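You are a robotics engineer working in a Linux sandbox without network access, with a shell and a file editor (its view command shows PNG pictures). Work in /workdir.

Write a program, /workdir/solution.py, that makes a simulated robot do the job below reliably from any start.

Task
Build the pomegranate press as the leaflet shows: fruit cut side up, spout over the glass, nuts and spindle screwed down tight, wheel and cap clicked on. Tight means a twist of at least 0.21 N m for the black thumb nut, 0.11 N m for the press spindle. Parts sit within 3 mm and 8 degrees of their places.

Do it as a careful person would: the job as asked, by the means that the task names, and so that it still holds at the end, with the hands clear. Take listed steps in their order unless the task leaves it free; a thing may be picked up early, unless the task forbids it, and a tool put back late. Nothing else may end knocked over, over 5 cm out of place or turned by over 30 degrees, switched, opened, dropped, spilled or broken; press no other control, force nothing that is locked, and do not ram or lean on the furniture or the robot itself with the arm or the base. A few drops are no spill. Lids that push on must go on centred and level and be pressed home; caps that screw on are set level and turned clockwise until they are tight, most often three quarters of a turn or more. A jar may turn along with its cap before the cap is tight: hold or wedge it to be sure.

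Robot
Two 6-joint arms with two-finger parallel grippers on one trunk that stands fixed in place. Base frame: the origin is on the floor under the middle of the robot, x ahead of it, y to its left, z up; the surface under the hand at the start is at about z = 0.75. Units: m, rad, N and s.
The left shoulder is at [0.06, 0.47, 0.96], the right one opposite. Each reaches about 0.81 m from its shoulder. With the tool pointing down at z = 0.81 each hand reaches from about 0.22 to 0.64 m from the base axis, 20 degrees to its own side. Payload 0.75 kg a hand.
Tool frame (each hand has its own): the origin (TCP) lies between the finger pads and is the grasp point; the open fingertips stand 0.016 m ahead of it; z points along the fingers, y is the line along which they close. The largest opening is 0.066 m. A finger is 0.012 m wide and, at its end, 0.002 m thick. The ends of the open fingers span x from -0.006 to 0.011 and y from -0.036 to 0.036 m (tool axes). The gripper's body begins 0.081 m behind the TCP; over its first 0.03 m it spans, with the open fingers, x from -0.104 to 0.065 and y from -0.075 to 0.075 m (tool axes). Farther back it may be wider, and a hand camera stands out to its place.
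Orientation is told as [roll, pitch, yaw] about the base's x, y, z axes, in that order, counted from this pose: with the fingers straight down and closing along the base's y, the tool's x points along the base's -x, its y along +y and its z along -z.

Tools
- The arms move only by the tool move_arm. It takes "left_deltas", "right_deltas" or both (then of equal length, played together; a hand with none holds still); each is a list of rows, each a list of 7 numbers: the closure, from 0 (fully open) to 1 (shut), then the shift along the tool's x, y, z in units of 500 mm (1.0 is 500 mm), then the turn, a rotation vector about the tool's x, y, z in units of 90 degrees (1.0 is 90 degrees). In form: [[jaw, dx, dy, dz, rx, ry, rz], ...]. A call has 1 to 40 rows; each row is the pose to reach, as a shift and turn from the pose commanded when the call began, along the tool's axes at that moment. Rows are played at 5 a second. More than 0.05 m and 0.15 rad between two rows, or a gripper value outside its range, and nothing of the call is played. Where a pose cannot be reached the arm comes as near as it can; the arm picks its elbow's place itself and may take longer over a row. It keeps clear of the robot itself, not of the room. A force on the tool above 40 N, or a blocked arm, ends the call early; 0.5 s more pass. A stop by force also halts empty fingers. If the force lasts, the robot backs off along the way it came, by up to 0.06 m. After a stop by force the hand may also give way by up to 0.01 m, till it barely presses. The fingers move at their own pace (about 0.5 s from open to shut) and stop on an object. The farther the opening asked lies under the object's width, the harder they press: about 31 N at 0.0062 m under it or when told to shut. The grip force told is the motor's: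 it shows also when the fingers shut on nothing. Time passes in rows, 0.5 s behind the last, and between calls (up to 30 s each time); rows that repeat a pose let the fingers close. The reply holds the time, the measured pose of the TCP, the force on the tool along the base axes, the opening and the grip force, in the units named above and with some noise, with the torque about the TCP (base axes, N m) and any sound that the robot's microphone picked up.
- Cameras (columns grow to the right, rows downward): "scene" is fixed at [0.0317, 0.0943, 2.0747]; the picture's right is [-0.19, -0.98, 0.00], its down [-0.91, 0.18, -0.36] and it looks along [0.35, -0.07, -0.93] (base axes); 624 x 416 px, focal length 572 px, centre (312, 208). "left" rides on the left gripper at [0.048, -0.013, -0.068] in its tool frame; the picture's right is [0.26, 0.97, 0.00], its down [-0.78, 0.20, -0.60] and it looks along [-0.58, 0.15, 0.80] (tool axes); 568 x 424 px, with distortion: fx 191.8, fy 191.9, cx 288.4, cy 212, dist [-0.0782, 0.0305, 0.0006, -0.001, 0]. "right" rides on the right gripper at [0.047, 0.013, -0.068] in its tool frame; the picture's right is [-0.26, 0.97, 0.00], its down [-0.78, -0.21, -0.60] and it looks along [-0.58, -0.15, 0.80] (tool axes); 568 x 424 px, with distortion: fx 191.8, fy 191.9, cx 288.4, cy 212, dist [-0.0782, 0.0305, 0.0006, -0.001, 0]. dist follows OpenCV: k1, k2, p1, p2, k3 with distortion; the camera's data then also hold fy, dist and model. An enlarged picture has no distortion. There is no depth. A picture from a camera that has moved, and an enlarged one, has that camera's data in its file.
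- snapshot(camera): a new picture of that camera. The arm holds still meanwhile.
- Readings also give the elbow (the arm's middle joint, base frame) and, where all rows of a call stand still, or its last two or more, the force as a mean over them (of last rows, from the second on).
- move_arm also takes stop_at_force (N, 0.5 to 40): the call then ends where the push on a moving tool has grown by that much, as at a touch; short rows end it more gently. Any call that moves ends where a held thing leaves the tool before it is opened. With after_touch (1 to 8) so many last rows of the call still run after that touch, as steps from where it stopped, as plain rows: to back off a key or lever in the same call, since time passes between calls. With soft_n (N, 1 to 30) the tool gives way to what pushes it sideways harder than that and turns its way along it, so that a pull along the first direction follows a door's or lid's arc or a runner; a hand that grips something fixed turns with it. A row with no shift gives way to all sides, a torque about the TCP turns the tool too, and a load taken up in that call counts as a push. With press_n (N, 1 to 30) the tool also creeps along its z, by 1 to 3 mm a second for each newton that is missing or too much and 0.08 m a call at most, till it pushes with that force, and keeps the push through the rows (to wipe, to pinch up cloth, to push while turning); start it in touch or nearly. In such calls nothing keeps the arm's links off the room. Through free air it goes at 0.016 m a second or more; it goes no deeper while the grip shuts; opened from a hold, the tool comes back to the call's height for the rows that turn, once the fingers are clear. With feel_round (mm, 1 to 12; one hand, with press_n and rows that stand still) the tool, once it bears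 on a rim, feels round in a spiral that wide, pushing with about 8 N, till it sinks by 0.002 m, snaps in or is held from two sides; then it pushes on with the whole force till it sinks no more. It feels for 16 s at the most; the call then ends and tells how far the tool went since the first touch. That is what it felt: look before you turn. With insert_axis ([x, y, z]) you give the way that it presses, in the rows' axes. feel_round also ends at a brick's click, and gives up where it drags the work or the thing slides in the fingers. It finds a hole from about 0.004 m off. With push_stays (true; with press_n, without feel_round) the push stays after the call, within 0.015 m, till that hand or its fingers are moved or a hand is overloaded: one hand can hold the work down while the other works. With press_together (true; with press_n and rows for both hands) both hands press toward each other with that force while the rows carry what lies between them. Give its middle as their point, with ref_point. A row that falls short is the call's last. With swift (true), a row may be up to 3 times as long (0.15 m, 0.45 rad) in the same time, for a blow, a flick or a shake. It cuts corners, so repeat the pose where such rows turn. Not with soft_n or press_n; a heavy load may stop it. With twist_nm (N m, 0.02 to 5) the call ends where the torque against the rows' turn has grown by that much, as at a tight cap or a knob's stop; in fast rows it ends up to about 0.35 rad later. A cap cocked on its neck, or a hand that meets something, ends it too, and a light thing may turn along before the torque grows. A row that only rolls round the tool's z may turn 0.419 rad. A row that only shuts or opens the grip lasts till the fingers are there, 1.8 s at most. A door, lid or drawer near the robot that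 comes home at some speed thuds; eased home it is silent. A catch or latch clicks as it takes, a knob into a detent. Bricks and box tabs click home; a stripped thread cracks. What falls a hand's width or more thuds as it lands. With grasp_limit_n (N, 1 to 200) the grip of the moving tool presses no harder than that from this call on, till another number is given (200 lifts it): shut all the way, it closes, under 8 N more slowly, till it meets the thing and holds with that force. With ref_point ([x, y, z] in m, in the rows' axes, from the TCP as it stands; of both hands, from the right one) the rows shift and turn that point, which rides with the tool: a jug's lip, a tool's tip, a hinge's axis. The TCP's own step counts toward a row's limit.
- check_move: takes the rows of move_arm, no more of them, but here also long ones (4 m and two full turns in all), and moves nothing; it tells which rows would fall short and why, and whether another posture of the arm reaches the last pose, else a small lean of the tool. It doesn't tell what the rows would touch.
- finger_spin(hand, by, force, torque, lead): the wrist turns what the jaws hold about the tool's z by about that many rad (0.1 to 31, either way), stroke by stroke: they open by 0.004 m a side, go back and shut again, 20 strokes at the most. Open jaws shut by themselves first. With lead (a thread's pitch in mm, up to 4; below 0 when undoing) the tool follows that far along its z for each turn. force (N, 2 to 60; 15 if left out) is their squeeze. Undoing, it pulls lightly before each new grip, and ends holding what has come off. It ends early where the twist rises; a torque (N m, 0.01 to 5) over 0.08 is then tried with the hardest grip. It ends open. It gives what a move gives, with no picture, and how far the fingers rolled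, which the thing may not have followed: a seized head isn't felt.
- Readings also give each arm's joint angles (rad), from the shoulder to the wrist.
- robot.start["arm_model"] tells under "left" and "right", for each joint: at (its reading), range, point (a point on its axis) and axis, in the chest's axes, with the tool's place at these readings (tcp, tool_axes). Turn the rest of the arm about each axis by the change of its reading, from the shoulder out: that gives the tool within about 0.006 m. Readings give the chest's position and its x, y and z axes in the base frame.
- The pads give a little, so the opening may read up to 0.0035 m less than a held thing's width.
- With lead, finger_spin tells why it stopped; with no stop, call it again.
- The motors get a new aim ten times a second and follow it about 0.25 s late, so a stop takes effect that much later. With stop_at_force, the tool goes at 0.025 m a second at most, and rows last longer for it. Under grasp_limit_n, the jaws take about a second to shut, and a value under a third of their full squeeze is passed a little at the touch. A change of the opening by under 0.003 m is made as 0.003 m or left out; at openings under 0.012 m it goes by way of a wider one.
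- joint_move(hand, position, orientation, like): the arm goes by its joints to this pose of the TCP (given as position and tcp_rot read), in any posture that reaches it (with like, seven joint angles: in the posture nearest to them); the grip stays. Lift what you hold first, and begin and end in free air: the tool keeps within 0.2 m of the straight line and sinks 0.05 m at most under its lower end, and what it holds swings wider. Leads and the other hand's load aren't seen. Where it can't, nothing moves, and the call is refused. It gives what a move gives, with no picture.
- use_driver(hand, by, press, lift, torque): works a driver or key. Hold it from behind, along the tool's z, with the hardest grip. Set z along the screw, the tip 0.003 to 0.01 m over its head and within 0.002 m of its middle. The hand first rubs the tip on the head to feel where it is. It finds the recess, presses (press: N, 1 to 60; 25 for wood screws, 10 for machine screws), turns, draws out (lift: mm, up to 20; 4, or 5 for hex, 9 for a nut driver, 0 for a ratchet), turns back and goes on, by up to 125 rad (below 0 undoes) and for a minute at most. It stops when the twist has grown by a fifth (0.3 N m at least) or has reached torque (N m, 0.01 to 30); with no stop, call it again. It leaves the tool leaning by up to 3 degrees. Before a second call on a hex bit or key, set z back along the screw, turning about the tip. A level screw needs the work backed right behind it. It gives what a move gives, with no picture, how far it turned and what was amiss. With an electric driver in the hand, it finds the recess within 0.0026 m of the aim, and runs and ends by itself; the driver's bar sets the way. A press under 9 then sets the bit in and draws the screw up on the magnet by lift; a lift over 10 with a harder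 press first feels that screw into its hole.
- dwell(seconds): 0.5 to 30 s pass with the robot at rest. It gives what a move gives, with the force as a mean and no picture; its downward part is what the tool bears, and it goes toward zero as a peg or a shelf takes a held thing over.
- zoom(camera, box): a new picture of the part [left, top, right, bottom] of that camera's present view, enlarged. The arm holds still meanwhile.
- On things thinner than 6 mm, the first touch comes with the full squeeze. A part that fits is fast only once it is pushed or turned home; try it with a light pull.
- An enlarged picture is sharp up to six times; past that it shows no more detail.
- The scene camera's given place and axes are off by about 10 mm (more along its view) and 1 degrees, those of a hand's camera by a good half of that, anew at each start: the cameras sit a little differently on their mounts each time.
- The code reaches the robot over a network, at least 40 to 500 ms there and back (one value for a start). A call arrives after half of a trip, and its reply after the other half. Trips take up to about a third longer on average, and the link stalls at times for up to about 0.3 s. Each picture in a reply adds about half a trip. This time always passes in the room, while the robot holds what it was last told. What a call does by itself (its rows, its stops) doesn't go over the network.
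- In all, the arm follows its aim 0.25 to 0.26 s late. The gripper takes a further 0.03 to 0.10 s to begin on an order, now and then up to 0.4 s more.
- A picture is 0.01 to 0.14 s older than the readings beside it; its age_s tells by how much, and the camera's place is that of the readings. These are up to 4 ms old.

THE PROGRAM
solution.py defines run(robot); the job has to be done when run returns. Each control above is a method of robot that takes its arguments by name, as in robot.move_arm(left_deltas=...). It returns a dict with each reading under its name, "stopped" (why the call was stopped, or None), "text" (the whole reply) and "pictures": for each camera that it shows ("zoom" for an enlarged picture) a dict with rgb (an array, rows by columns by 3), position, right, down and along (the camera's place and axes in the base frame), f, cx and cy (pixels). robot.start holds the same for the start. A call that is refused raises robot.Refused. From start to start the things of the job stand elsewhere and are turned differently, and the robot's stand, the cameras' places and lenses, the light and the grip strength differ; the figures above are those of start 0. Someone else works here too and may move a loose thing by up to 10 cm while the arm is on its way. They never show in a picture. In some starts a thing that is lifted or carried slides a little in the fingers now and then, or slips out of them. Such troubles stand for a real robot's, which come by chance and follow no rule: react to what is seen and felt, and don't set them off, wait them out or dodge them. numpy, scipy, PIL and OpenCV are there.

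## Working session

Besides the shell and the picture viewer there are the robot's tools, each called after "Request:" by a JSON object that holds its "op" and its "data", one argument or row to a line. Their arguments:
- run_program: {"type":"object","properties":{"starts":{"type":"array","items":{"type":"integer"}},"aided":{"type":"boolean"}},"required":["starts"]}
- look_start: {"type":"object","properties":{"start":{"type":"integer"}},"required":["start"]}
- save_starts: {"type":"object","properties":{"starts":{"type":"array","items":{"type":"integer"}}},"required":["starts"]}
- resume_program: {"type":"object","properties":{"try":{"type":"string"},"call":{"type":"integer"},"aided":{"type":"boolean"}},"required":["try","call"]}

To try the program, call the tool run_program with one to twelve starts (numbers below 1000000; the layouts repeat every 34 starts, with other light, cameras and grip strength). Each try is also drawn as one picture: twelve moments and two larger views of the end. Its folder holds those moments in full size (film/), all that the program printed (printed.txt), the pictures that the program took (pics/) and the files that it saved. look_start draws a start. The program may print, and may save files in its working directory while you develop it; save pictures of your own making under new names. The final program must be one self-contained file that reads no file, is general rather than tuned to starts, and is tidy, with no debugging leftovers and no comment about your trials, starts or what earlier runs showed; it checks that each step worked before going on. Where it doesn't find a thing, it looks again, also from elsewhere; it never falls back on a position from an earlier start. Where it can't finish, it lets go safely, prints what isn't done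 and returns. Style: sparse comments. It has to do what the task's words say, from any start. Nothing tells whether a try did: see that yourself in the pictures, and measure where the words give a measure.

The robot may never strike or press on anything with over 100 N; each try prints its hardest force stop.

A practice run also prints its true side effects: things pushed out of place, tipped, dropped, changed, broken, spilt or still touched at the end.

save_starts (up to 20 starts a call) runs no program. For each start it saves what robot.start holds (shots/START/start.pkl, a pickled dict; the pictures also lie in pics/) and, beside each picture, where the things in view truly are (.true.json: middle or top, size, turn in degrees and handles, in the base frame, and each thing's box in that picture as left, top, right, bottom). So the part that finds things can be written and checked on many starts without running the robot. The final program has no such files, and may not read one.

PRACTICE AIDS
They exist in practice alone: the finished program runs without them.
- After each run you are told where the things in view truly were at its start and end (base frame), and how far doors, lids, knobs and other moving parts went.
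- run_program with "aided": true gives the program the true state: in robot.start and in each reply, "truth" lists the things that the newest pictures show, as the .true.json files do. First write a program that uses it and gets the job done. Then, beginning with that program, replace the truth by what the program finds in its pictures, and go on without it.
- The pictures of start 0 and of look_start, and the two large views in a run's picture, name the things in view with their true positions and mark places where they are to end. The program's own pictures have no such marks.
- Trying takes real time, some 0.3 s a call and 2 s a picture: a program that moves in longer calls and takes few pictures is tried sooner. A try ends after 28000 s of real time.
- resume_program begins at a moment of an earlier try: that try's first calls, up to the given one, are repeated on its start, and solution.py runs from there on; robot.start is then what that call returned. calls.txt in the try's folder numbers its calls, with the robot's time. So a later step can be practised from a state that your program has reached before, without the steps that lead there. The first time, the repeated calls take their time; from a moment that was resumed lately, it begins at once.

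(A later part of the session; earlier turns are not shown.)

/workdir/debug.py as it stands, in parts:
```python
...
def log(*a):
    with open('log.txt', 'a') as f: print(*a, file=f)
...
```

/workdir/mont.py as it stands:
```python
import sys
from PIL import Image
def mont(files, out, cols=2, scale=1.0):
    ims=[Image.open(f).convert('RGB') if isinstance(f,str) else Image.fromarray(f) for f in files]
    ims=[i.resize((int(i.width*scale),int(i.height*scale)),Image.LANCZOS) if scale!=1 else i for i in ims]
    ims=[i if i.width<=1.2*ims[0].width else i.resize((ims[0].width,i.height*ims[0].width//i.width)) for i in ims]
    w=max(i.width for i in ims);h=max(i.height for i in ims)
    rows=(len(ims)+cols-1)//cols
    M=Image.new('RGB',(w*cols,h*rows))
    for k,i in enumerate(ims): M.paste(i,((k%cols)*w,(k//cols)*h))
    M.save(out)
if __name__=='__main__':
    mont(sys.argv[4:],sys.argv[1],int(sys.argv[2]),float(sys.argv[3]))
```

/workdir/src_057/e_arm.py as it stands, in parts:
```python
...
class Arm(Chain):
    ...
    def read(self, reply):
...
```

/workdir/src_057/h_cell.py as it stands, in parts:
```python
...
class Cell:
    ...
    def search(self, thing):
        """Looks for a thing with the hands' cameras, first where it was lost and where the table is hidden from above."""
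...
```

```bash
cd /workdir && cat src/i_skills.py src/j2_fit.py
```

```text
# ---------------------------------------------------------------- taking and setting down

HOVER = 6 * MM
MIDDLE = np.array([0.4, 0.0])


def resting_poses(thing):
    """The ways in which a thing may be left on the table, at the origin."""
    kind = thing.kind
    upright = [frame((0, 0, TABLE), rz(yaw)) for yaw in np.arange(0, kind.symmetry or 0.1, 30 * DEG)]
    if thing.name != "spindle" and not (lies(thing.T) and (thing.name == "column" or thing.name == "glass" and not thing.holder)):
        return upright
    slope = math.asin(thing.T[2, 2]) if abs(thing.T[2, 2]) < 0.25 else 10 * DEG * (thing.name == "spindle")
    poses = [lying((0, 0, 0), yaw, slope, kind) for yaw in np.arange(8) * math.pi / 4]
    return [raised(T, TABLE - apply(T, kind.skin)[:, 2].min()) for T in poses] + upright * (thing.name not in RODS)


class Handler(Cell):
    """Takes things and sets them down."""

    def above(self, arm, T, height):
        """Joint readings over a pose of the tool, this high or as near to it as the arm comes."""
        best = q = arm.readings(T)
        if q is None:
            raise Trouble("a pose is out of reach")
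        for rise in (height / 2, height):
            leg = lifted(arm, q, T[2, 3] + rise)
            best = best if leg is None else leg[-1]
        return best

    def has_room(self, arm, T):
        """Tells whether the arm and the hand's body keep off the things at this pose of the tool."""
        q = arm.readings(T)
        return q is not None and clearance(arm, q, TRUNK, arm.opening, exempt=self.obstacles(), floor=False) > -2.5 * MM

    def lookout(self, arm, T, height, thing):
        """Joint readings for a look at a thing: from over a pose of the tool where that shows it well."""
        for rise in height + np.arange(5) * 0.015 if not lies(thing.T) else ():
            q = self.above(arm, T, rise)
            if arm.covers(apply(inv(arm.tool(q)) @ thing.T, thing.kind.skin)).mean() > 0.95:
                return q
        return self.overlook(arm, thing, self.above(arm, T, height))

    def overlook(self, arm, thing, near):
        """Joint readings, not far from given ones, from which the hand's camera looks down on a thing."""
        marks, options = apply(thing.T, thing.kind.skin), []
        rays = [ry(-angle * DEG)[:, 2] for angle in (12, 40)]
        for azimuth, tilt, ray, far in itertools.product(np.arange(12) * math.tau / 12, TILTS[:13], rays, (0.14, 0.18, 0.24)):
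            T = hand_pose(marks.mean(0), azimuth, tilt, arm.mount[:3, 3] * (1, 0, 1) + far * ray)
            q = arm.readings(T)
            if q is not None and arm.covers(apply(inv(T), marks)).all():
                options.append((6 * T[2, :3] @ ray + 0.2 * norm(q - near) + 5 * far + 0.2 * strain(q), q))
        obstacles, others = self.obstacles(), self.blockers(arm, thing)[1:]
        for _, q in sorted(options, key=lambda option: option[0]):
            eye = arm.camera(q)[0][:3, 3]
            hidden = np.any([shape.hides(apply(inv(T), marks + 3 * MM * UP), apply(inv(T), eye)) for shape, T in others], 0)
            if clearance(arm, q, obstacles, arm.opening) > 0.02 and (thing.parent or hidden.mean() < 0.2):
                return q
        return near

    def come_to(self, arm, q):
        """Goes straight to joint readings where the tool hardly turns on the way, and else by a free way."""
        if norm(offset(arm.T, arm.tool(q))[3:]) < 0.2 and norm(offset(arm.T, arm.tool(q))[:2]) < 0.03:
            arm.line(arm.tool(q))
        else:
            self.travel(arm, q, gap=0.006)

    def find_close(self, arm, thing):
        """Measures a thing that is about to be taken; tells how far it is from where it was thought to be."""
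        before = thing.T
        if lies(before):
            return self.find_lying_close(arm, thing)
        turn = 3 if thing.kind.symmetry else 0.01
        lean = 0.3 if thing.parent is None else 1.5
        view, expected, fits = self.aim(arm, thing, 0.0125), thing.kind, {}
        for name in [thing.name] if thing.parent else thing.guises:
            thing.kind = KINDS[name]
            fits[thing.kind] = self.sight(arm, thing, [5, 5, 1.5], [lean, lean, turn], view)
        thing.kind = max(fits, key=lambda kind: fits[kind].score + 0.09 * (kind is KINDS[thing.name]))
        fit = fits[thing.kind]
        if fit.score < 0.25:
            thing.lose()
        thing.T = fit.T if thing.parent else level(fit.T, fit.T[2, 3])
        if thing.kind is not expected:
            raise Trouble(f"the {thing.name} stands the other way up")
        return norm(offset(before, fit.T)[:2])

    def find_lying_close(self, arm, thing):
        kind, before = thing.kind, thing.T
        view = self.aim(arm, thing, 0.02)
        centre = [*apply(before, (0, 0, kind.at)), bearing(before), math.asin(before[2, 2])]
        if thing.name in RODS:
            sights, sigma = [(view, view.steeliness(2.5))], np.array([5 * MM, 5 * MM, 1.5 * MM, 8 * DEG, 6 * DEG])
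            fit = match_metal(sights, kind, centre, sigma)
            for yaw in centre[3] + np.arange(4) * math.pi / 2 if thing.name == "spindle" else ():
                other = match_metal(sights, kind, [*centre[:3], yaw, 5 * DEG], sigma * (1.6, 1.6, 1, 4, 1))
                fit = other if other.score > fit.score + 0.02 else fit
        else:
            yaws = centre[3] + math.pi * np.arange(1 if thing.name in REVERSIBLE else 2)
            fit = locate_fallen(view, self.blockers(arm, thing), kind, thing.middle, yaws)
        keep(view, [(kind.shape, fit.T)], thing.name)  #DBG
        log(f"  lying {thing.name} score {fit.score:.2f} tilt {tilt_of(fit.T) / DEG:.0f} {mmdeg(offset(before, fit.T))}")  #DBG
        if fit.score < 0.3:
            thing.lose()
        thing.T = fit.T
        return norm(apply(fit.T, (0, 0, kind.at)) - centre[:3]) + 0.02 * abs(wrap(bearing(fit.T) - centre[3]))

    def examine(self, thing):
        """Looks closely at a thing if it lies on its side, since its direction is hard to tell from afar."""
        arm = min(self.arms, key=lambda arm: norm(arm.shoulder - thing.middle))
        q = self.overlook(arm, thing, arm.q) if lies(thing.T) else arm.q
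        if q is not arm.q:
            self.travel(arm, q)
            self.find_lying_close(arm, thing)

    def grasp(self, arm, thing, grip):
        """Looks closely at a thing and brings the open fingers round it."""
        if arm.jaw > 0:
            arm.set_jaw(FULL_OPENING)
        for _ in range(2):
            goal = thing.T @ grip_pose(thing.kind, *grip)
            over = thing.obstacles()[:, 7].max() - goal[2, 3] + 0.022
            self.travel(arm, self.lookout(arm, goal, over + 0.015 + 0.03 * max(lean_of(goal), 0), thing))
            if self.find_close(arm, thing) < 0.012 and self.has_room(arm, thing.T @ grip_pose(thing.kind, *grip)):
                return self.reach_round(arm, thing, grip)
            if self.source(thing).price(arm, grip_pose(thing.kind, *grip)) == math.inf:
                break
        raise Trouble(f"the {thing.name} has shifted")

    def reach_round(self, arm, thing, grip):
        goal, aside = thing.T @ grip_pose(thing.kind, *grip), run_in(thing, thing.T)
        over, entry = thing.obstacles()[:, 7].max() - goal[2, 3] + 0.022, shifted(goal, aside)
        arm.set_jaw(thing.kind.ajar if thing.parent is self.base else thing.kind.open)
        self.come_to(arm, self.above(arm, entry, over - 0.002))
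        if norm(arm.stray(entry, (0, 0, 0))[:2]) > 6 * MM and arm.readings(raised(entry, over - 0.008), arm.q) is not None:
            arm.line(raised(entry, over - 0.008))
        arm.settle(raised(entry, arm.T[2, 3] - entry[2, 3]), within=1.0 * MM, slack=4 * MM, tries=3)
        if aside.any():
            arm.line(entry, 0.008)
        arm.line(raised(goal, 1.0 * MM), 0.008)
        arm.settle(goal, within=0.8 * MM, slack=1.2 * MM, tries=4)

    def seize(self, arm, thing, grip):
        """Shuts the fingers; tells whether they hold the thing."""
        kind, play = thing.kind, (15 if grip[3] else 5) * MM
        arm.set_jaw(0, kind.force)
        if not max(kind.width - play, 0.4 * kind.width) < arm.opening < kind.width + play:
            return False
        thing.mount(arm)
        thing.pose[1, 3] -= apply(thing.pose, rz(grip[0]) @ (0, grip[2] * kind.aside, kind.bulge if grip[3] else kind.at))[1]
        arm.held, arm.gripped, arm.as_taken = thing, arm.opening, thing.pose.copy()
        return True

    def close_on(self, arm, thing, grip):
        if not self.seize(arm, thing, grip):
            self.release(arm, thing)
            raise Trouble(f"the fingers did not close on the {thing.name}")

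    def pick(self, arm, thing, grip):
        log(f"pick {thing.name} {arm.side} az {grip[0] / DEG:.0f} tilt {grip[1] / DEG:.0f} {grip[2]}")  #DBG
        rise = self.rise_of(thing)
        self.grasp(arm, thing, grip)
        self.close_on(arm, thing, grip)
        self.lift(arm, raised(arm.T, rise))

    def lift(self, arm, goal):
        """Goes up to a pose, and on till the readings show that it has got there."""
        arm.line(goal, 0.008)
        if goal[2, 3] - arm.T[2, 3] > 3 * MM:
            arm.settle(goal, within=3 * MM, slack=3 * MM, tries=3)

    def rise_of(self, thing):
        """How far a thing has to go straight up to come free."""
        if thing.parent is self.rack:
            return (0.045 if thing.name == "column" else 0.008) + HOVER
        return 0.012 if thing.parent is None else max(thing.seat.start()[2, 3] + thing.seat.rise - thing.pose[2, 3], 0) + HOVER

    def withdraw(self, arm, thing):
        height = thing.obstacles()[:, 7].max() + 0.022
        for T in (raised(arm.T, max(height - arm.T[2, 3], 0.005)), raised(arm.T, 0.012)):
            if arm.readings(T, arm.q) is not None:
                return arm.line(T, 0.012)

    def sight_held(self, arm, insist=True):
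        thing = arm.held
        view = self.aim(arm, thing, 8 * MM)
        turn = [3, 3, 2.5] if thing.kind.aside else [1, 3, 1.5]
        fit = self.sight(arm, thing, [1.5, 0.5, 1.5], turn, view, arm.T @ frame((0, 0, 0.01)))
        if fit.score > 0.2:
            thing.T = fit.T
        elif insist:
            raise Trouble(f"the {thing.name} does not sit in the fingers as it should")
        return view

    def put(self, arm, parent):
        thing, arm.held = arm.held, None
        thing.mount(parent)
        self.release(arm, thing)

    def release(self, arm, thing):
        arm.set_jaw(thing.kind.ajar)
        arm.relax()
        self.withdraw(arm, thing)
        arm.set_jaw(FULL_OPENING)

    def sink(self, arm, goal, depth, speed, **options):
        """Lowers the tool toward `depth` under the goal; tells how far above the goal it has stayed."""
        leg = arm.leg(arm.q, raised(goal, -depth))
        if leg is None:
            raise Trouble("the way down is out of reach")
        arm.follow([leg], speed, free=False, **options)
        log(f"  sink {mmdeg(-arm.stray(goal, (0, 0, 0.01)))}")  #DBG
        return arm.T[2, 3] - goal[2, 3]

    def set_down(self, arm, T, measure=True):
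        """Stands the held thing on the table."""
        thing = arm.held
        self.travel(arm, self.above(arm, raised(T, 0.012) @ inv(thing.pose), 0.015))
        if measure and not lies(T):
            self.sight_held(arm, False)
        goal = T @ inv(thing.pose)
        if not self.has_room(arm, goal):
            raise Trouble(f"the {thing.name} has turned too far in the fingers to be set down there")
        arm.line(raised(goal, 5 * MM), 0.012)
        self.sink(arm, goal, 3.5 * MM, 0.003)
        self.put(arm, None)
        thing.T = thing.T if lies(T) else level(thing.T)

    def spots(self, thing, near, avoid=None, count=10):
        """Free poses on the table for a thing, well apart, and as near to a point as may be."""
        step = 4 * MM
        grid = np.stack(np.meshgrid(np.arange(0.2, 0.7, step), np.arange(-0.5, 0.6, step), indexing="ij"), -1)
        points = np.c_[grid.reshape(-1, 2), np.full(grid[..., 0].size, TABLE)]
        others = self.obstacles(thing) if avoid is None else np.vstack([self.obstacles(thing), avoid])
        others[:, 6] = 0
        inland, bare = self.ground(points)
        room = np.float32(np.min([distances(points, others, False), inland + 0.004, bare + 0.014], 0).reshape(grid.shape[:2]))
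        attitudes, found = resting_poses(thing), []
        for T in attitudes:
            footprint = np.zeros((81, 81), np.uint8)
            for skin in thing.kind.skins:
                cv2.fillConvexPoly(footprint, cv2.convexHull(np.int32(apply(T, skin)[:, 1::-1] / step + 40.5)), 1)
            free = cv2.erode(room, footprint, borderValue=0)
            price = np.where(free > 0.015, norm(grid - near[:2]) + 3 * np.maximum(0.04 - free, 0), np.inf)
            for _ in range(max(count // len(attitudes), count // 3)):
                if price.min() < np.inf:
                    spot = grid[np.unravel_index(price.argmin(), price.shape)]
                    found.append(shifted(T, (*spot, 0)))
                    price[norm(grid - spot) < 0.045] = np.inf
        return found

    def stances(self, thing, T, rise, seat=False):
        return Stances(thing, T, rise, self.obstacles(thing), seat)

    def source(self, thing):
        return self.stances(thing, thing.T, self.rise_of(thing), thing.parent is self.base)

    def choose_top(self, thing):
        """Counts that end of a lying tube as its top at which it is the easier to take."""
        def effort(T):
            source = self.stances(thing, T, self.rise_of(thing))
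            usable = [hold for hold in holds(thing, T) if abs(hold[0]) < 65 * DEG]
            return min([math.inf] + [price for hold in usable for arm in self.arms for price, _ in source.options(arm, hold)])

        thing.T = min(thing.T, thing.T @ thing.kind.flip, key=effort)

    def move_over(self, carry, thing, spot):
        self.pick(carry.arm, thing, carry.grip)
        self.set_down(carry.arm, spot @ frame(R=rz(carry.turn)))

    def meeting(self, giver, taker, azimuth):
        """Joint readings at which one hand holds out its thing's far end to the other, and the grip for that end."""
        thing, obstacles, options = giver.held, self.obstacles(), []
        places = itertools.product((0.34, 0.4, 0.46), (-0.1, 0, 0.1), (0.93, 1.0, 1.07, 1.14))
        for place, roll, side in itertools.product(places, np.arange(12) * math.tau / 12, (-1, 1)):
            T, grip = frame(place, rx(giver.sign * math.pi / 2) @ rz(roll)), (side * math.pi / 2 - azimuth, 0, 1, 0)
            goal = T @ thing.kind.flip @ grip_pose(KINDS[thing.name], *grip)
            stations = (giver, T @ inv(thing.pose)), (taker, goal @ frame(-0.07 * UP)), (taker, goal)
            stations = [(arm, arm.readings(pose)) for arm, pose in (*stations, (giver, stations[0][1] @ frame(-0.06 * UP)))]
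            if all(q is not None and clearance(arm, q, obstacles, FULL_OPENING) > 0.03 for arm, q in stations):
                options.append((sum(strain(q) + 0.2 * abs(q[5]) for _, q in stations) + 5 * place[2], stations[0][1], stations[1][1], grip))
        if not options:
            raise Trouble("the hands cannot meet")
        return min(options, key=lambda option: option[0])[1:]

    def turn_over(self, thing):
        """Takes a thing that stands on its head and passes it to the other hand, which takes it by its top."""
        source, kind = self.source(thing), KINDS[thing.name]
        options = [(price, arm, (azimuth, *hold)) for hold, arm in itertools.product(holds(thing, thing.T), self.arms)
                   for price, azimuth in source.options(arm, hold)]
        if not options:
            self.clear_round(thing)
            raise Trouble(f"the upturned {thing.name} cannot be taken")
        _, giver, grip = min(options, key=lambda option: option[0])
        taker = self.arms[giver is self.arms[0]]
        self.pick(giver, thing, grip)
        offer, wait, grip = self.meeting(giver, taker, grip[0])
        self.travel(giver, offer)
        self.travel(taker, wait, alone=False)
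        for distance in (0.035, 0):
            fit = self.sight(taker, thing, [4, 4, 4], [2, 2, 2])
            thing.T = fit.T if fit.score > 0.25 else thing.T
            goal = thing.T @ kind.flip @ grip_pose(kind, *grip) @ frame(-distance * UP)
            taker.line(goal, 0.008)
            taker.settle(goal, within=1 * MM, tries=3)
        taken = self.seize(taker, thing, grip)
        if taken:
            giver.held, thing.kind, thing.pose = None, kind, thing.pose @ kind.flip
            taker.as_taken = thing.pose
        empty = giver if taken else taker
        empty.set_jaw(FULL_OPENING)
        for arm in self.arms:
            arm.read(empty.reply)
            arm.relax()
        empty.line(empty.T @ frame(-0.06 * UP), 0.012)
        if not taken:
            raise Trouble(f"the {taker.side} hand did not get hold of the {thing.name}")

    def put_away(self, arm):
        """Leaves the held thing on a free spot; one that has rolled far in the fingers is left for the table to right."""
        thing = arm.held
        places = arm.T[:2, 3], MIDDLE - (0, 0.15 * arm.sign), MIDDLE - (0, 0.35 * arm.sign)
        for (measure, pose), near in itertools.product(((True, thing.pose), (False, arm.as_taken)), places):
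            thing.pose, options = pose, []
            tips, obstacles = apply(inv(pose), finger_points(thing.kind.open)), self.obstacles()
            for spot, turn in itertools.product(self.spots(thing, near), np.arange(0, math.tau, thing.kind.symmetry or 15 * DEG)):
                spot = spot @ frame(R=rz(turn))
                gap = max(0.0, TABLE + 0.5 * MM - apply(spot, tips)[:, 2].min())
                if gap < 0.012:
                    price = Stances(thing, raised(spot, gap), 0.02, obstacles).price(arm, inv(pose))
                    options.append((price + gap / MM, raised(spot, gap)))
            price, spot = min(options, key=lambda option: option[0], default=(math.inf, None))
            if price < math.inf:
                return self.set_down(arm, spot, measure)
        raise Trouble(f"there is no place to put the {thing.name} down")

    def let_go(self):
        """Gets both hands empty and up from the things."""
        for arm in self.arms:
            if arm.held is None and arm.jaw > 0:
                arm.set_jaw(min(arm.opening + 0.01, FULL_OPENING))
                arm.relax()
                arm.follow([lifted(arm, arm.q, max(1.0, arm.T[2, 3])) or [arm.q]])
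                arm.set_jaw(FULL_OPENING)
        for arm in self.arms:
            if arm.held is not None:
                self.put_away(arm)


# ---------------------------------------------------------------- fitting parts into their seats

FLOAT = 2.2 * MM


class Fitter(Mover):
    """Lowers parts into their seats on the press and checks how they sit."""

    def vantage(self, arm, T, near):
        """Joint readings over a pose of the tool that show the most of the press next to some obstacles; and those points."""
        shape, _ = self.assembly(self.base)
        eye = apply(inv(self.base.T), apply(T, arm.mount[:3, 3]) + 0.03 * UP)
        points = shape.edges(eye, 2 * MM)[0]
        gaps = np.maximum(distances(apply(self.base.T, points), near, False), 0)
        keep = np.flatnonzero(gaps < gaps.min() + 0.06)
        keep = keep[~shape.hides(points[keep], eye)]
        points, weights = apply(self.base.T, points[keep]), np.exp((gaps[keep].min() - gaps[keep]) / 0.018)
        over = self.above(arm, T, 0)
        obstacles, options, steps = self.obstacles(), [(-1, over)], np.linspace(-0.044, 0.044, 5)
        for shift in itertools.product(steps, steps, (0.015, 0.04)):
            q = arm.readings(shifted(T, shift), over)
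            if q is not None and all(clearance(arm, p, obstacles, arm.opening, arm.load()) > gap for p, gap in ((q, 0.01), ((q + over) / 2, 0.004))):
                local, lens = apply(inv(arm.tool(q)), points), arm.mount[:3, 3]
                hidden = fingers(arm.opening, 2).hides(local, lens) | Posed(arm.held.kind.shape, arm.held.pose).hides(local, lens)
                options.append((weights[arm.covers(local) & ~hidden].sum() / weights.sum() - 4 * norm(shift), q))
        worth, q = max(options, key=lambda option: option[0])
        log(f"  vantage {worth:.2f} {(arm.tool(q) - T)[:3, 3] * 1e3}")  #DBG
        return q, points[weights > 0.3]

    def fit_in(self, arm, seat, turn):
        """Lowers the held thing into its seat; where it stays on a rim, it measures anew and tries a little aside."""
        thing = arm.held

        def tool(height):
            return shifted(self.base.T @ seat.start() @ frame(R=rz(turn)), UP * height + aside) @ inv(thing.pose)

        for attempt, radius in enumerate((0, 0, 0, 0.9, 0.9, 0.9)):
            aside = radius * MM * heading(2.1 * attempt)
            q, focus = self.vantage(arm, tool(seat.rise + HOVER), thing.obstacles(tool(seat.rise) @ thing.pose))
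            self.travel(arm, q, gap=0.006 if attempt else 0.01)
            views = [self.sight_held(arm), arm.look(focus, 1.3)]
            self.sight_press(arm, views=views)
            for other in seat.tender if attempt else ():
                self.watch(arm, other, views[1])
                if not other.seat.is_filled():
                    raise Trouble(f"the {other.name} has been pushed aside")
            arm.line(arm.tool(self.above(arm, tool(seat.rise + HOVER), 0.011)), 0.012)
            arm.line(tool(seat.rise + HOVER), 0.012)
            self.sight_held(arm)
            arm.settle(tool(seat.rise + 1.5 * MM), thing.pose[:3, 3], rise=HOVER)
            probe(self, arm, "over")  #DBG
            if self.lower(arm, seat, tool):
                return
            probe(self, arm, "stuck")  #DBG
            self.lift(arm, tool(seat.rise + HOVER + 4 * MM))
        raise Trouble(f"the {thing.name} does not go into its place")

    def watch(self, arm, thing, view):
        """Notices when a thing that lies free on the press has been pushed aside."""
        play = 1.5 if thing.seat.rise else 3
        fit = self.sight(arm, thing, [play, play, 0.4], [0.3, 0.3, 2 if thing.kind.symmetry else 0.01], view)
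        if fit.score > 0.35 and fit.count > 40:
            thing.pose = level(inv(self.base.T) @ fit.T, thing.pose[2, 3])
        log(f"watched {thing.name} at {thing.pose[:3, 3] * 1e3} {truly(self, thing)}")  #DBG

    def lower(self, arm, seat, tool):
        """Takes the held thing from just over its seat down into it; tells whether it has got there."""
        rim = min(seat.rise, 7 * MM)
        entry, least = seat.rise - rim, max(0.62 * rim, 2.3 * MM)
        if rim and self.sink(arm, tool(entry), 0 if entry else 2 * MM, 0.003) > least:
            if seat.tender:
                self.sink(arm, tool(entry), 2 * MM, 0.003)
            else:
                self.press(arm, 3, feel_round=3)
            if arm.T[2, 3] - tool(entry)[2, 3] > least or not seat.tender and self.has_keeled(arm):
                return False
        for height in np.arange(0.011, entry - 4 * MM, 8 * MM)[::-1] if seat.tender else ():
            self.sink(arm, tool(height + 1.5 * MM), 0, 0.003)
            arm.settle(tool(height), arm.held.pose[:3, 3], tries=3)
        end, within = (FLOAT, 2.8 * MM) if seat.loose else (0, np.clip(seat.rise / 3, 3 * MM, 7.5 * MM))
        if entry and not self.slide_down(arm, tool(end), within):
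            return False
        if seat.loose:
            self.float_to(arm, tool(0), arm.held.pose[:3, 3])
        return True

    def has_keeled(self, arm):
        """Tells whether the held thing has turned in the fingers instead of going in."""
        fit = self.sight(arm, arm.held, [1, 0.5, 1], [1, 3, 1], pivot=arm.T @ frame((0, 0, 0.01)))
        return fit.score < 0.2 or tilt_of(fit.T) > 15 * DEG

    def float_to(self, arm, goal, point):
        """Shifts the held thing just clear of what it is to rest on, so as not to drag that along."""
        if arm.T[2, 3] < goal[2, 3] + FLOAT / 2:
            arm.settle(raised(arm.T, goal[2, 3] + FLOAT - arm.T[2, 3]), point, within=2 * MM, slack=FLOAT / 2, tries=3)
        arm.settle(raised(goal, FLOAT), point, slack=FLOAT / 2, tries=7)

    def slide_down(self, arm, goal, within):
        """Goes on down as long as it gets anywhere, since a stop by force may be only the joints' friction."""
        height, depth = arm.T[2, 3] - goal[2, 3], 1.5 * MM
        while height > 2 * MM:
            before, height = height, self.sink(arm, goal, depth, 0.006, stop_at_force=22)
            if height < within or before - height < 2 * MM or depth > 4 * MM:
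                return height < within
            depth += 0 if arm.reply["stopped"] else 4 * MM
        return True

    def press(self, arm, force, **options):
        rows, down = [[arm.jaw, 0, 0, 0, 0, 0, 0]] * 12, [float(v) for v in -UP @ arm.T[:3, :3]]
        arm.took(self.robot.move_arm(**{arm.side + "_deltas": rows}, press_n=force, insert_axis=down, **options))
        log(f"  press {force} at {(inv(self.base.T) @ arm.T)[:3, 3] * 1e3} {arm.force} {said(arm.reply)[:170]}")  #DBG

    def push_home(self, thing):
        """Presses on a thing's top with the shut fingertips, harder each time, till it snaps in."""
        stances, options = self.stances(thing, thing.T, 0.012, True), []
        for arm, tilt, azimuth in itertools.product(self.arms, TILTS[:7], azimuths(thing, 1)):
            tip = np.array([3.4 + 5 * np.sign(tilt), 0, 15.5]) * MM
            pose = hand_pose((0, 0, thing.kind.top), azimuth, tilt, tip)
            options.append((stances.price(arm, pose) + 2 * abs(tilt), arm, pose, tip))
        price, arm, pose, tip = min(options, key=lambda option: option[0])
        if price == math.inf:
            raise Trouble(f"no hand can press on the {thing.name}")
        self.travel(arm, self.lookout(arm, thing.T @ pose, 0.03, thing))
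        self.find_close(arm, thing)
        arm.set_jaw(0, 200)
        goal, arm.clicked = level(thing.T, thing.T[2, 3]) @ pose, False
        arm.line(arm.tool(self.above(arm, goal, 0.014)), 0.012)
        arm.line(raised(goal, HOVER), 0.012)
        arm.settle(raised(goal, 1.0 * MM), tip, rise=HOVER)
        for force in (10, 16, 22, 28):
            if not arm.clicked and norm(arm.stray(goal, tip)[:2]) < 3.5 * MM:
                self.press(arm, force)
        self.lift(arm, raised(goal, 0.012))
        arm.set_jaw(FULL_OPENING)
        return arm

    def inspect(self, arm, thing, wanted):
        """Measures a thing that has been let go on the press; tells how much higher than wanted it sits."""
        self.come_to(arm, self.lookout(arm, arm.T, 0.025, thing))
        thing.pose = level(frame(wanted[:3, 3], thing.pose[:3, :3]), wanted[2, 3])
        view, turn = self.aim(arm, thing, 8 * MM), 3 if thing.kind.symmetry else 0.01
        others = [t for t in self.assembly(self.base, [thing])[1] if {t.name, thing.name} <= UNFASTENED]
        self.sight_press(arm, views=[view], skip=[thing, *others])
        fit = self.sight(arm, thing, [2, 2, 2], [1.5, 1.5, turn], view)
        if fit.score < 0.2:
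            raise Trouble(f"the {thing.name} is not seen in its place")
        thing.T = fit.T
        excess = thing.pose[2, 3] - wanted[2, 3] if tilt_of(thing.pose) < 5 * DEG else math.inf
        log(f"seen {thing.name} {mmdeg(offset(wanted, thing.pose))[:3]} tilt {tilt_of(thing.pose) / DEG:.1f}")  #DBG
        if abs(excess) < thing.seat.slack:
            thing.pose = level(thing.pose, wanted[2, 3])
            thing.T = self.sight(arm, thing, [1.5, 1.5, 0.3], [0.2, 0.2, turn], view).T
            thing.pose = level(thing.pose, wanted[2, 3])
        log(f"seated {thing.name} {excess * 1e3:.1f} yaw {thing.askew() / DEG:.1f} at {thing.pose[:3, 3] * 1e3} {truly(self, thing)}")  #DBG
        for other in others:
            if other in thing.seat.herded or other.name in ("strainer", "pan"):
                self.watch(arm, other, view if other in thing.seat.herded else None)
        return excess

    def centre(self, arm, thing, grip):
        """Shifts and turns a thing that has play in its seat till it is in the middle; tells whether it sits well.

        It first herds what lies loose within or round it back to the middle.
        """
        seat = thing.seat
        for _ in range(3):
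            gap = seat.pose()[:2, 3] - thing.pose[:2, 3]
            strays = [other.pose[:2, 3] for other in seat.herded if norm(other.pose[:2, 3]) > 1.7 * MM]
            centred = norm(gap) < 1.3 * MM and norm(thing.pose[:2, 3] - seat.at[:2]) < 1.8 * MM
            if (centred or not seat.loose) and abs(thing.askew()) < 3 * DEG and not strays:
                break
            goal = self.base.T @ nudged(thing.pose, np.r_[gap, 0, 0, 0, -thing.askew()])
            detours = [self.base.T @ frame((*(-2 * MM * unit(stray)), seat.at[2]), thing.pose[:3, :3]) for stray in strays]
            self.reach_round(arm, thing, grip)
            self.close_on(arm, thing, grip)
            for T in detours + [goal]:
                self.float_to(arm, T @ inv(thing.pose), thing.pose[:3, 3] if seat.loose else (0, 0, 0.01))
            self.put(arm, self.base)
            if abs(self.inspect(arm, thing, seat.start())) > seat.slack:
                return False
        straight = abs(thing.askew()) < min(4 + seat.setbacks, 7) * DEG
        return straight and norm(thing.pose[:2, 3] - seat.at[:2]) < (2.6 if seat.loose else 3.5) * MM
```

```bash
cd /workdir && export OMP_NUM_THREADS=1 && python mont.py v/m.png 3 0.8 runs/057_start147/k/045_*.jpg runs/057_start147/k/046_*.jpg runs/057_start147/k/047_*.jpg runs/057_start147/k/049_*.jpg runs/057_start147/k/050_*.jpg runs/057_start147/k/051_*.jpg; grep -n "left the fingers" -B25 runs/057_start147/printed.txt | cut -c1-220 | tail -40; ls runs/057_start147 | head -30
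```

```text
1:Setback with the strainer: the strainer has left the fingers
calls.txt
film
film.png
k
log.txt
moves.txt
pics
printed.txt
solution.py
state109.pkl
state138.pkl
state174.pkl
state224.pkl
state269.pkl
state305.pkl
state362.pkl
state417.pkl
state469.pkl
state523.pkl
state578.pkl
state633.pkl
state77.pkl
```

View /workdir/v/m.png

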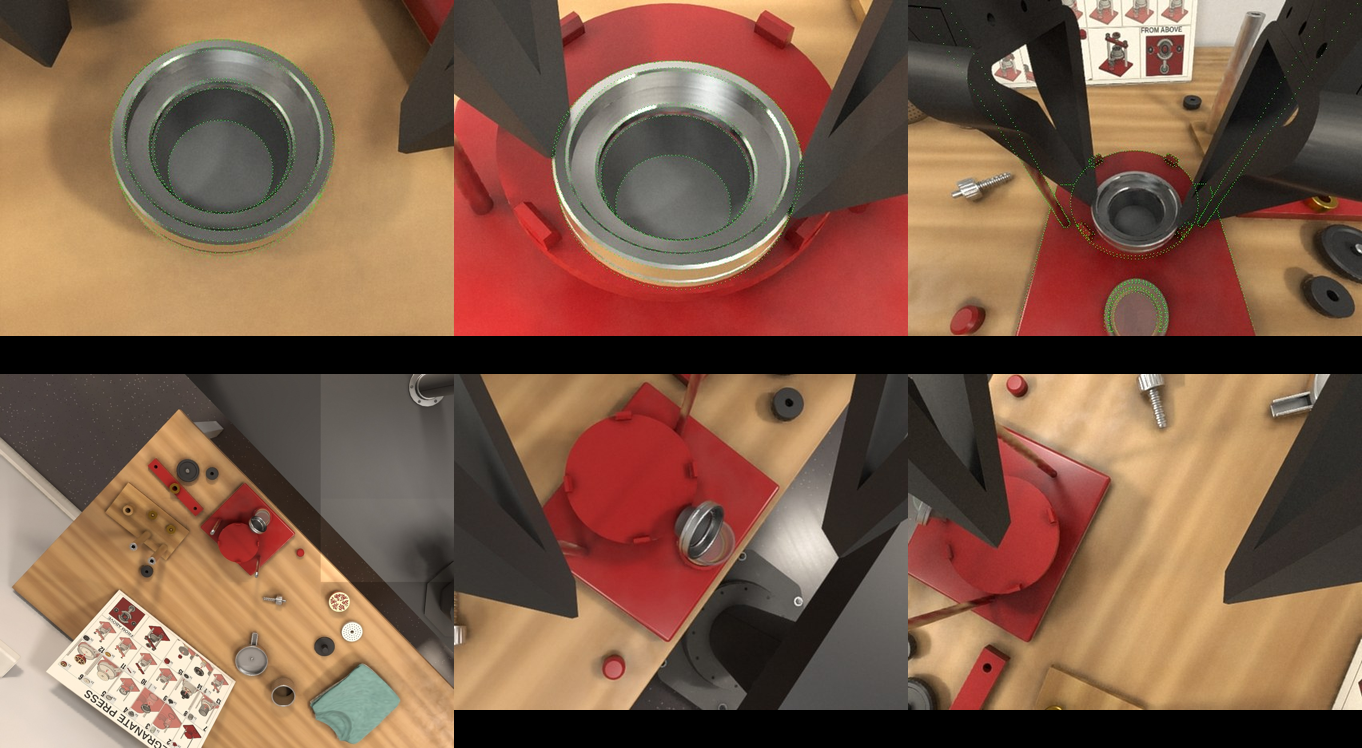

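```bash
cd /workdir && rm -rf runs/057_*/pics; for d in runs/0[3-5]*; do f=$d/log.txt; [ -f $f ] || continue; n=$(grep -c "left the fingers" $f); if [ $n -gt 0 ]; then echo "$d $(grep 'left the fingers' $f | awk '{print $3}' | tr '\n' ' ') | $(grep -E 'FINISHED' $d/printed.txt $f | head -1 | sed 's/.*FINISHED//' | cut -c1-40)"; fi; done; ls runs | cut -c1-3 | uniq -c | tail -28 | tr '\n' ' '
```

```text
runs/043_start10 fruit  |  []
runs/043_start13 column  |  ['column', 'crossbar', 'washer', 'washe
runs/043_start17 glass pan  |  ['spindle', 'wheel', 'cap']
runs/046_start24 basket column washer  |  ['washer', 'nut', 'nut', 'spindle', 'wh
runs/049_start24 glass  |  []
runs/049_start30 crossbar  |  []
runs/050_start69 glass  |  ['glass', 'strainer', 'pan', 'disc', 'f
runs/050_start70 column  |  []
runs/050_start77 basket  |  ['basket', 'plate', 'column', 'column',
runs/054_start114 glass  |  []
runs/054_start117 basket  |  []
runs/054_start118 glass pan basket  |  []
runs/054_start119 spindle  |  []
runs/054_start120 strainer  |  ['strainer', 'pan', 'disc', 'fruit', 'b
runs/054_start121 basket  |  []
runs/056_start134 basket  |  []
runs/056_start135 washer  |  []
runs/057_start147 strainer  |  ['strainer', 'pan', 'disc', 'fruit', 'b
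      1 026       1 027       1 028       1 029       1 030      12 031       1 032       1 033       1 034      12 035       3 036       1 037       3 038       1 039      12 043      12 044       1 045      12 046       1 048      12 049      12 050       1 051       1 052       1 053      10 054       1 055      12 056      12 057 
```

```bash
cd /workdir && python - <<'E'
import re,glob
for f in sorted(glob.glob('runs/0[4-5]*/log.txt')):
    L=open(f).read().split('\n')
    held=None
    for i,l in enumerate(L):
        if l.startswith('pick '): held=l.split()[1]; seen=0; st=False
        if held and l.strip().startswith('settle'): st=True
        if 'checkpoint' in l or l.startswith('seen') or 'sink' in l: held=None if 'checkpoint' in l or l.startswith('seen') or 'sink' in l else held
        m=re.search(r'sight (\w+) score ([\d.]+) n (\d+) surprise [\d.]+ \[(.*)\]',l)
        if held and st and m and m.group(1)==held:
            v=[float(x) for x in m.group(4).split()]
            if (v[0]**2+v[1]**2+v[2]**2)**.5>4:
                nxt=[x for x in L[i:i+40] if 'TROUBLE' in x or 'checkpoint' in x][:1]
                print(f[5:-8],held,m.group(2),v,nxt[0][:50] if nxt else '')
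E
```

```text
043_start10 spindle 0.35 [2.5, -0.4, 3.9, -0.2, 0.8, 0.2] === checkpoint 880 cpu 149 next spindle
043_start14 spindle 0.52 [-2.2, 0.7, 8.3, 0.7, 4.3, -0.3] === checkpoint 1136 cpu 190 next spindle
043_start15 spindle 0.46 [-1.3, 2.2, 3.7, 2.2, 1.2, 0.6] === checkpoint 1243 cpu 182 next spindle
043_start16 spindle 0.55 [-3.5, 0.1, 8.4, -0.0, 3.6, -1.4] === checkpoint 930 cpu 164 next spindle
043_start17 fruit 0.98 [4.1, 4.0, 1.6, 0.0, 0.1, 0.0] === checkpoint 383 cpu 84 next basket
043_start18 spindle 0.44 [-4.0, -0.4, 4.8, -0.7, 3.1, 0.1] 
043_start2 basket 0.77 [2.6, 3.4, -0.6, 5.5, -5.6, -0.8] === checkpoint 424 cpu 90 next basket
043_start2 spindle 0.18 [2.1, -5.6, 4.1, -3.5, -2.2, 0.4] TROUBLE the spindle does not sit in the fingers as
043_start5 pan 0.57 [0.2, 4.4, -0.1, 0.5, -0.2, -11.1] 
043_start5 spindle 0.41 [1.0, 1.0, 11.0, 0.8, 0.7, 1.5] === checkpoint 1187 cpu 183 next spindle
044_start13 column 0.67 [-2.1, -3.5, 0.1, -1.8, 1.0, 0.0] === checkpoint 637 cpu 111 next column
044_start17 pan 0.61 [-1.0, 4.9, 1.2, 0.1, 0.2, 5.9] === checkpoint 265 cpu 52 next disc
044_start19 fruit 0.94 [5.7, 3.0, 0.1, -0.0, 0.1, 0.0] 
044_start38 fruit 0.95 [-0.0, -4.2, 0.2, -0.2, 0.1, -0.0] 
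044_start38 column 0.64 [-4.5, -1.0, 0.1, -0.7, 1.8, 0.5] === checkpoint 570 cpu 96 next crossbar
044_start41 spindle 0.68 [0.0, -2.9, 2.9, 4.3, 2.4, -0.3] === checkpoint 1122 cpu 133 next spindle
044_start49 fruit 0.98 [2.8, 4.3, -0.0, -0.1, 0.1, 0.0] === checkpoint 429 cpu 74 next basket
046_start17 pan 0.62 [-0.6, 4.3, 0.5, 0.3, 0.4, 4.9] === checkpoint 257 cpu 59 next disc
046_start17 wheel 0.66 [0.1, 0.3, -7.9, 0.2, -0.4, 0.1] === checkpoint 1063 cpu 163 next wheel
046_start23 fruit 0.95 [-3.1, -3.5, 0.3, -0.2, 0.9, -0.0] === checkpoint 313 cpu 68 next basket
046_start23 column 0.50 [-2.2, -4.0, -1.6, -1.4, 0.7, 0.0] === checkpoint 431 cpu 88 next column
046_start24 fruit 0.96 [4.9, 1.8, 0.0, 0.0, 0.2, 0.0] 
046_start24 crossbar 0.76 [-0.1, -0.2, -4.2, 0.6, 0.3, 0.2] === checkpoint 839 cpu 121 next washer
046_start25 fruit 0.96 [-1.6, -4.2, 0.2, -0.0, 0.6, -0.0] 
046_start40 fruit 0.97 [1.0, 4.5, 0.0, 0.4, -0.1, -0.0] === checkpoint 472 cpu 95 next basket
046_start48 fruit 0.90 [-4.3, -3.9, 0.1, 0.2, 0.2, -0.0] 
046_start48 basket 0.68 [-1.7, -2.8, -2.8, -0.1, 0.8, -2.4] 
046_start49 fruit 0.97 [-4.2, -1.3, -0.0, 0.0, -0.0, 0.0] 
046_start53 basket 0.58 [-0.5, 5.3, 0.1, -0.6, 0.3, 4.5] 
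046_start53 fruit 0.68 [-4.4, -4.5, -3.3, -5.2, 5.1, 0.8] 
048_start53 fruit 0.78 [-2.7, 3.3, 0.0, -0.2, 0.0, 0.0] 
048_start53 fruit 0.74 [-0.8, 5.3, -2.6, 3.2, -1.4, -0.0] 
049_start24 pan 0.68 [-0.1, -4.3, -0.1, -0.2, -0.4, 5.3] === checkpoint 343 cpu 66 next disc
049_start27 column 0.62 [5.1, 4.3, 1.0, 1.9, -2.5, -0.2] === checkpoint 586 cpu 120 next column
049_start29 fruit 0.98 [-4.9, 0.4, 0.1, -0.1, 0.3, 0.0] === checkpoint 346 cpu 74 next basket
049_start30 fruit 0.86 [0.4, -3.2, -6.7, -6.7, 0.2, -1.1] 
049_start30 fruit 0.98 [0.3, 4.6, 0.1, 0.2, 0.1, 0.0] === checkpoint 415 cpu 70 next basket
049_start30 spindle 0.64 [6.2, 2.0, 2.4, 2.1, -7.8, 0.1] === checkpoint 1194 cpu 174 next spindle
049_start31 spindle 0.50 [-2.6, -1.3, 4.0, -1.7, 3.3, 0.4] === checkpoint 950 cpu 150 next spindle
049_start33 fruit 0.93 [1.4, 6.8, 0.1, -0.0, -0.2, -0.0] === checkpoint 594 cpu 115 next basket
049_start49 fruit 0.98 [-6.0, -3.0, 0.1, -0.1, 0.2, -0.0] === checkpoint 434 cpu 90 next basket
049_start54 fruit 0.99 [-5.3, -0.9, 0.3, -0.1, 0.3, 0.0] 
050_start69 strainer 0.67 [-0.1, 0.2, -5.7, -1.3, -1.0, -0.0] === checkpoint 147 cpu 50 next glass
050_start71 fruit 0.88 [-1.9, -2.1, -2.9, -1.1, 2.8, -0.2] 
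050_start71 fruit 0.96 [4.3, 3.3, -0.0, -0.0, 0.3, 0.0] 
050_start73 strainer 0.70 [0.1, -0.2, -6.0, -1.5, -1.5, -0.1] === checkpoint 308 cpu 89 next pan
050_start76 glass 0.54 [-0.2, -0.4, -11.7, -0.4, 0.2, 0.8] === checkpoint 107 cpu 26 next glass
050_start76 fruit 0.92 [-2.9, -3.0, -4.9, -2.9, 4.5, -0.3] 
050_start76 fruit 0.98 [4.5, 3.5, 0.2, 0.0, 0.3, 0.0] 
050_start76 column 0.57 [0.9, 4.0, -1.4, 2.3, -0.6, -0.1] 
050_start77 fruit 0.84 [1.5, 1.7, -3.5, 1.3, -2.4, -0.2] 
050_start78 spindle 0.59 [10.4, -9.1, 2.8, -9.1, -10.5, 0.7] === checkpoint 1001 cpu 190 next spindle
050_start79 spindle 0.55 [-2.1, -2.0, 4.7, -2.2, 1.1, 1.7] === checkpoint 1182 cpu 250 next spindle
054_start116 glass 0.53 [-0.7, -0.8, -12.6, -1.1, 2.3, 1.3] === checkpoint 206 cpu 79 next strainer
054_start116 fruit 0.97 [4.1, 3.4, 0.0, 0.1, 0.4, 0.0] 
054_start116 spindle 0.56 [-3.5, -0.3, 2.4, -0.4, 1.3, 0.1] === checkpoint 1030 cpu 218 next spindle
054_start117 pan 0.58 [0.5, -4.2, -3.8, -2.0, -0.6, 1.3] 
054_start118 spindle 0.52 [-5.6, 0.0, -1.3, 0.2, 7.5, -0.3] === checkpoint 1172 cpu 226 next spindle
054_start119 column 0.60 [0.1, 0.3, -15.2, 0.3, 0.0, 2.6] === checkpoint 469 cpu 123 next column
054_start121 strainer 0.70 [1.0, -0.2, -4.3, -0.1, -4.0, -0.0] === checkpoint 318 cpu 113 next pan
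054_start123 fruit 0.98 [5.4, 2.8, 0.0, 0.1, 0.4, 0.0] 
055_start120 fruit 0.75 [-0.7, 2.3, -3.4, 6.5, 2.2, -1.0] TROUBLE the fruit is not where it was
055_start120 fruit 0.94 [1.5, -3.9, -1.6, -6.9, -4.0, 0.6] === checkpoint 258 cpu 38 next glass
055_start120 nut 0.53 [-3.2, 2.7, -0.1, 0.5, 0.0, 0.4] TROUBLE the nut is not where it was
055_start120 glass 0.45 [0.7, 1.2, 4.2, 0.4, 0.0, 0.1] === checkpoint 522 cpu 110 next glass
056_start124 fruit 0.90 [-1.5, -2.4, -2.9, -1.8, 3.1, -0.1] 
056_start124 fruit 0.98 [2.0, 3.5, 0.1, 0.2, 0.3, 0.0] 
056_start124 spindle 0.45 [-3.3, 0.7, 3.6, 1.3, 1.4, -0.5] === checkpoint 997 cpu 230 next spindle
056_start125 fruit 0.97 [2.3, 3.5, 1.0, 0.0, 0.1, 0.0] 
056_start125 spindle 0.28 [-5.2, -2.2, -0.0, -1.2, 3.0, -0.0] TROUBLE the spindle does not sit right
056_start125 spindle 0.31 [4.7, -0.9, -3.2, -0.4, -4.3, 0.3] TROUBLE the spindle does not sit right
056_start127 spindle 0.59 [-10.3, -0.9, -3.6, -1.1, 10.6, 2.4] === checkpoint 1083 cpu 227 next spindle
056_start128 spindle 0.63 [4.1, -1.0, 0.2, -0.2, -3.3, -0.4] === checkpoint 1023 cpu 259 next spindle
056_start130 fruit 0.98 [-3.9, 5.1, 0.0, 0.1, -0.0, -0.0] 
056_start133 fruit 0.98 [4.5, 5.2, 0.1, -0.1, 0.1, -0.0] 
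056_start133 spindle 0.48 [-2.5, -1.1, 4.7, -2.0, 2.0, 0.8] === checkpoint 1134 cpu 215 next spindle
056_start134 spindle 0.39 [-10.4, 1.2, 2.2, 1.0, 9.0, -0.4] === checkpoint 1016 cpu 243 next spindle
056_start135 fruit 0.91 [-2.8, -5.4, 0.4, 0.1, 0.6, -0.0] 
056_start135 spindle 0.65 [-2.6, 2.9, 1.7, 3.1, 3.1, -0.5] === checkpoint 1365 cpu 407 next spindle
057_start136 spindle 0.54 [-3.3, -1.1, 3.4, -2.2, 0.8, 0.4] === checkpoint 1112 cpu 226 next spindle
057_start139 fruit 0.93 [2.9, 4.2, 0.9, -0.1, 0.1, 0.0] 
057_start139 spindle 0.57 [-3.8, -1.6, 2.2, -1.9, 1.3, 0.4] === checkpoint 1041 cpu 214 next spindle
057_start140 cap 0.60 [1.4, -4.0, -0.8, -1.0, -0.4, -0.3] === checkpoint 1189 cpu 246 next cap
057_start141 fruit 0.79 [0.2, 1.1, -7.3, 1.8, -2.0, -0.9] 
057_start141 fruit 0.94 [-4.9, -3.6, -0.1, 0.1, 0.3, -0.0] 
057_start143 column 0.63 [6.3, 6.1, 0.2, 3.3, -3.6, -0.1] TROUBLE a pose is out of reach
057_start143 spindle 0.56 [0.6, -3.6, 4.1, 3.2, 1.1, -0.1] === checkpoint 1105 cpu 201 next spindle
057_start144 spindle 0.57 [-3.1, 5.4, 1.5, 1.3, 2.4, -0.6] === checkpoint 1038 cpu 238 next spindle
057_start145 fruit 0.94 [3.9, 4.0, 0.0, 0.1, 0.3, 0.0] 
057_start146 column 0.69 [-0.5, -1.6, -14.2, -0.7, -0.0, -1.1] === checkpoint 671 cpu 130 next crossbar
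057_start146 spindle 0.53 [-13.2, 3.4, 1.9, 3.1, 12.8, -0.3] === checkpoint 1087 cpu 184 next spindle
057_start147 strainer 0.74 [-0.2, 0.3, -7.9, 0.9, 2.6, 0.0] TROUBLE the strainer has left the fingers
```

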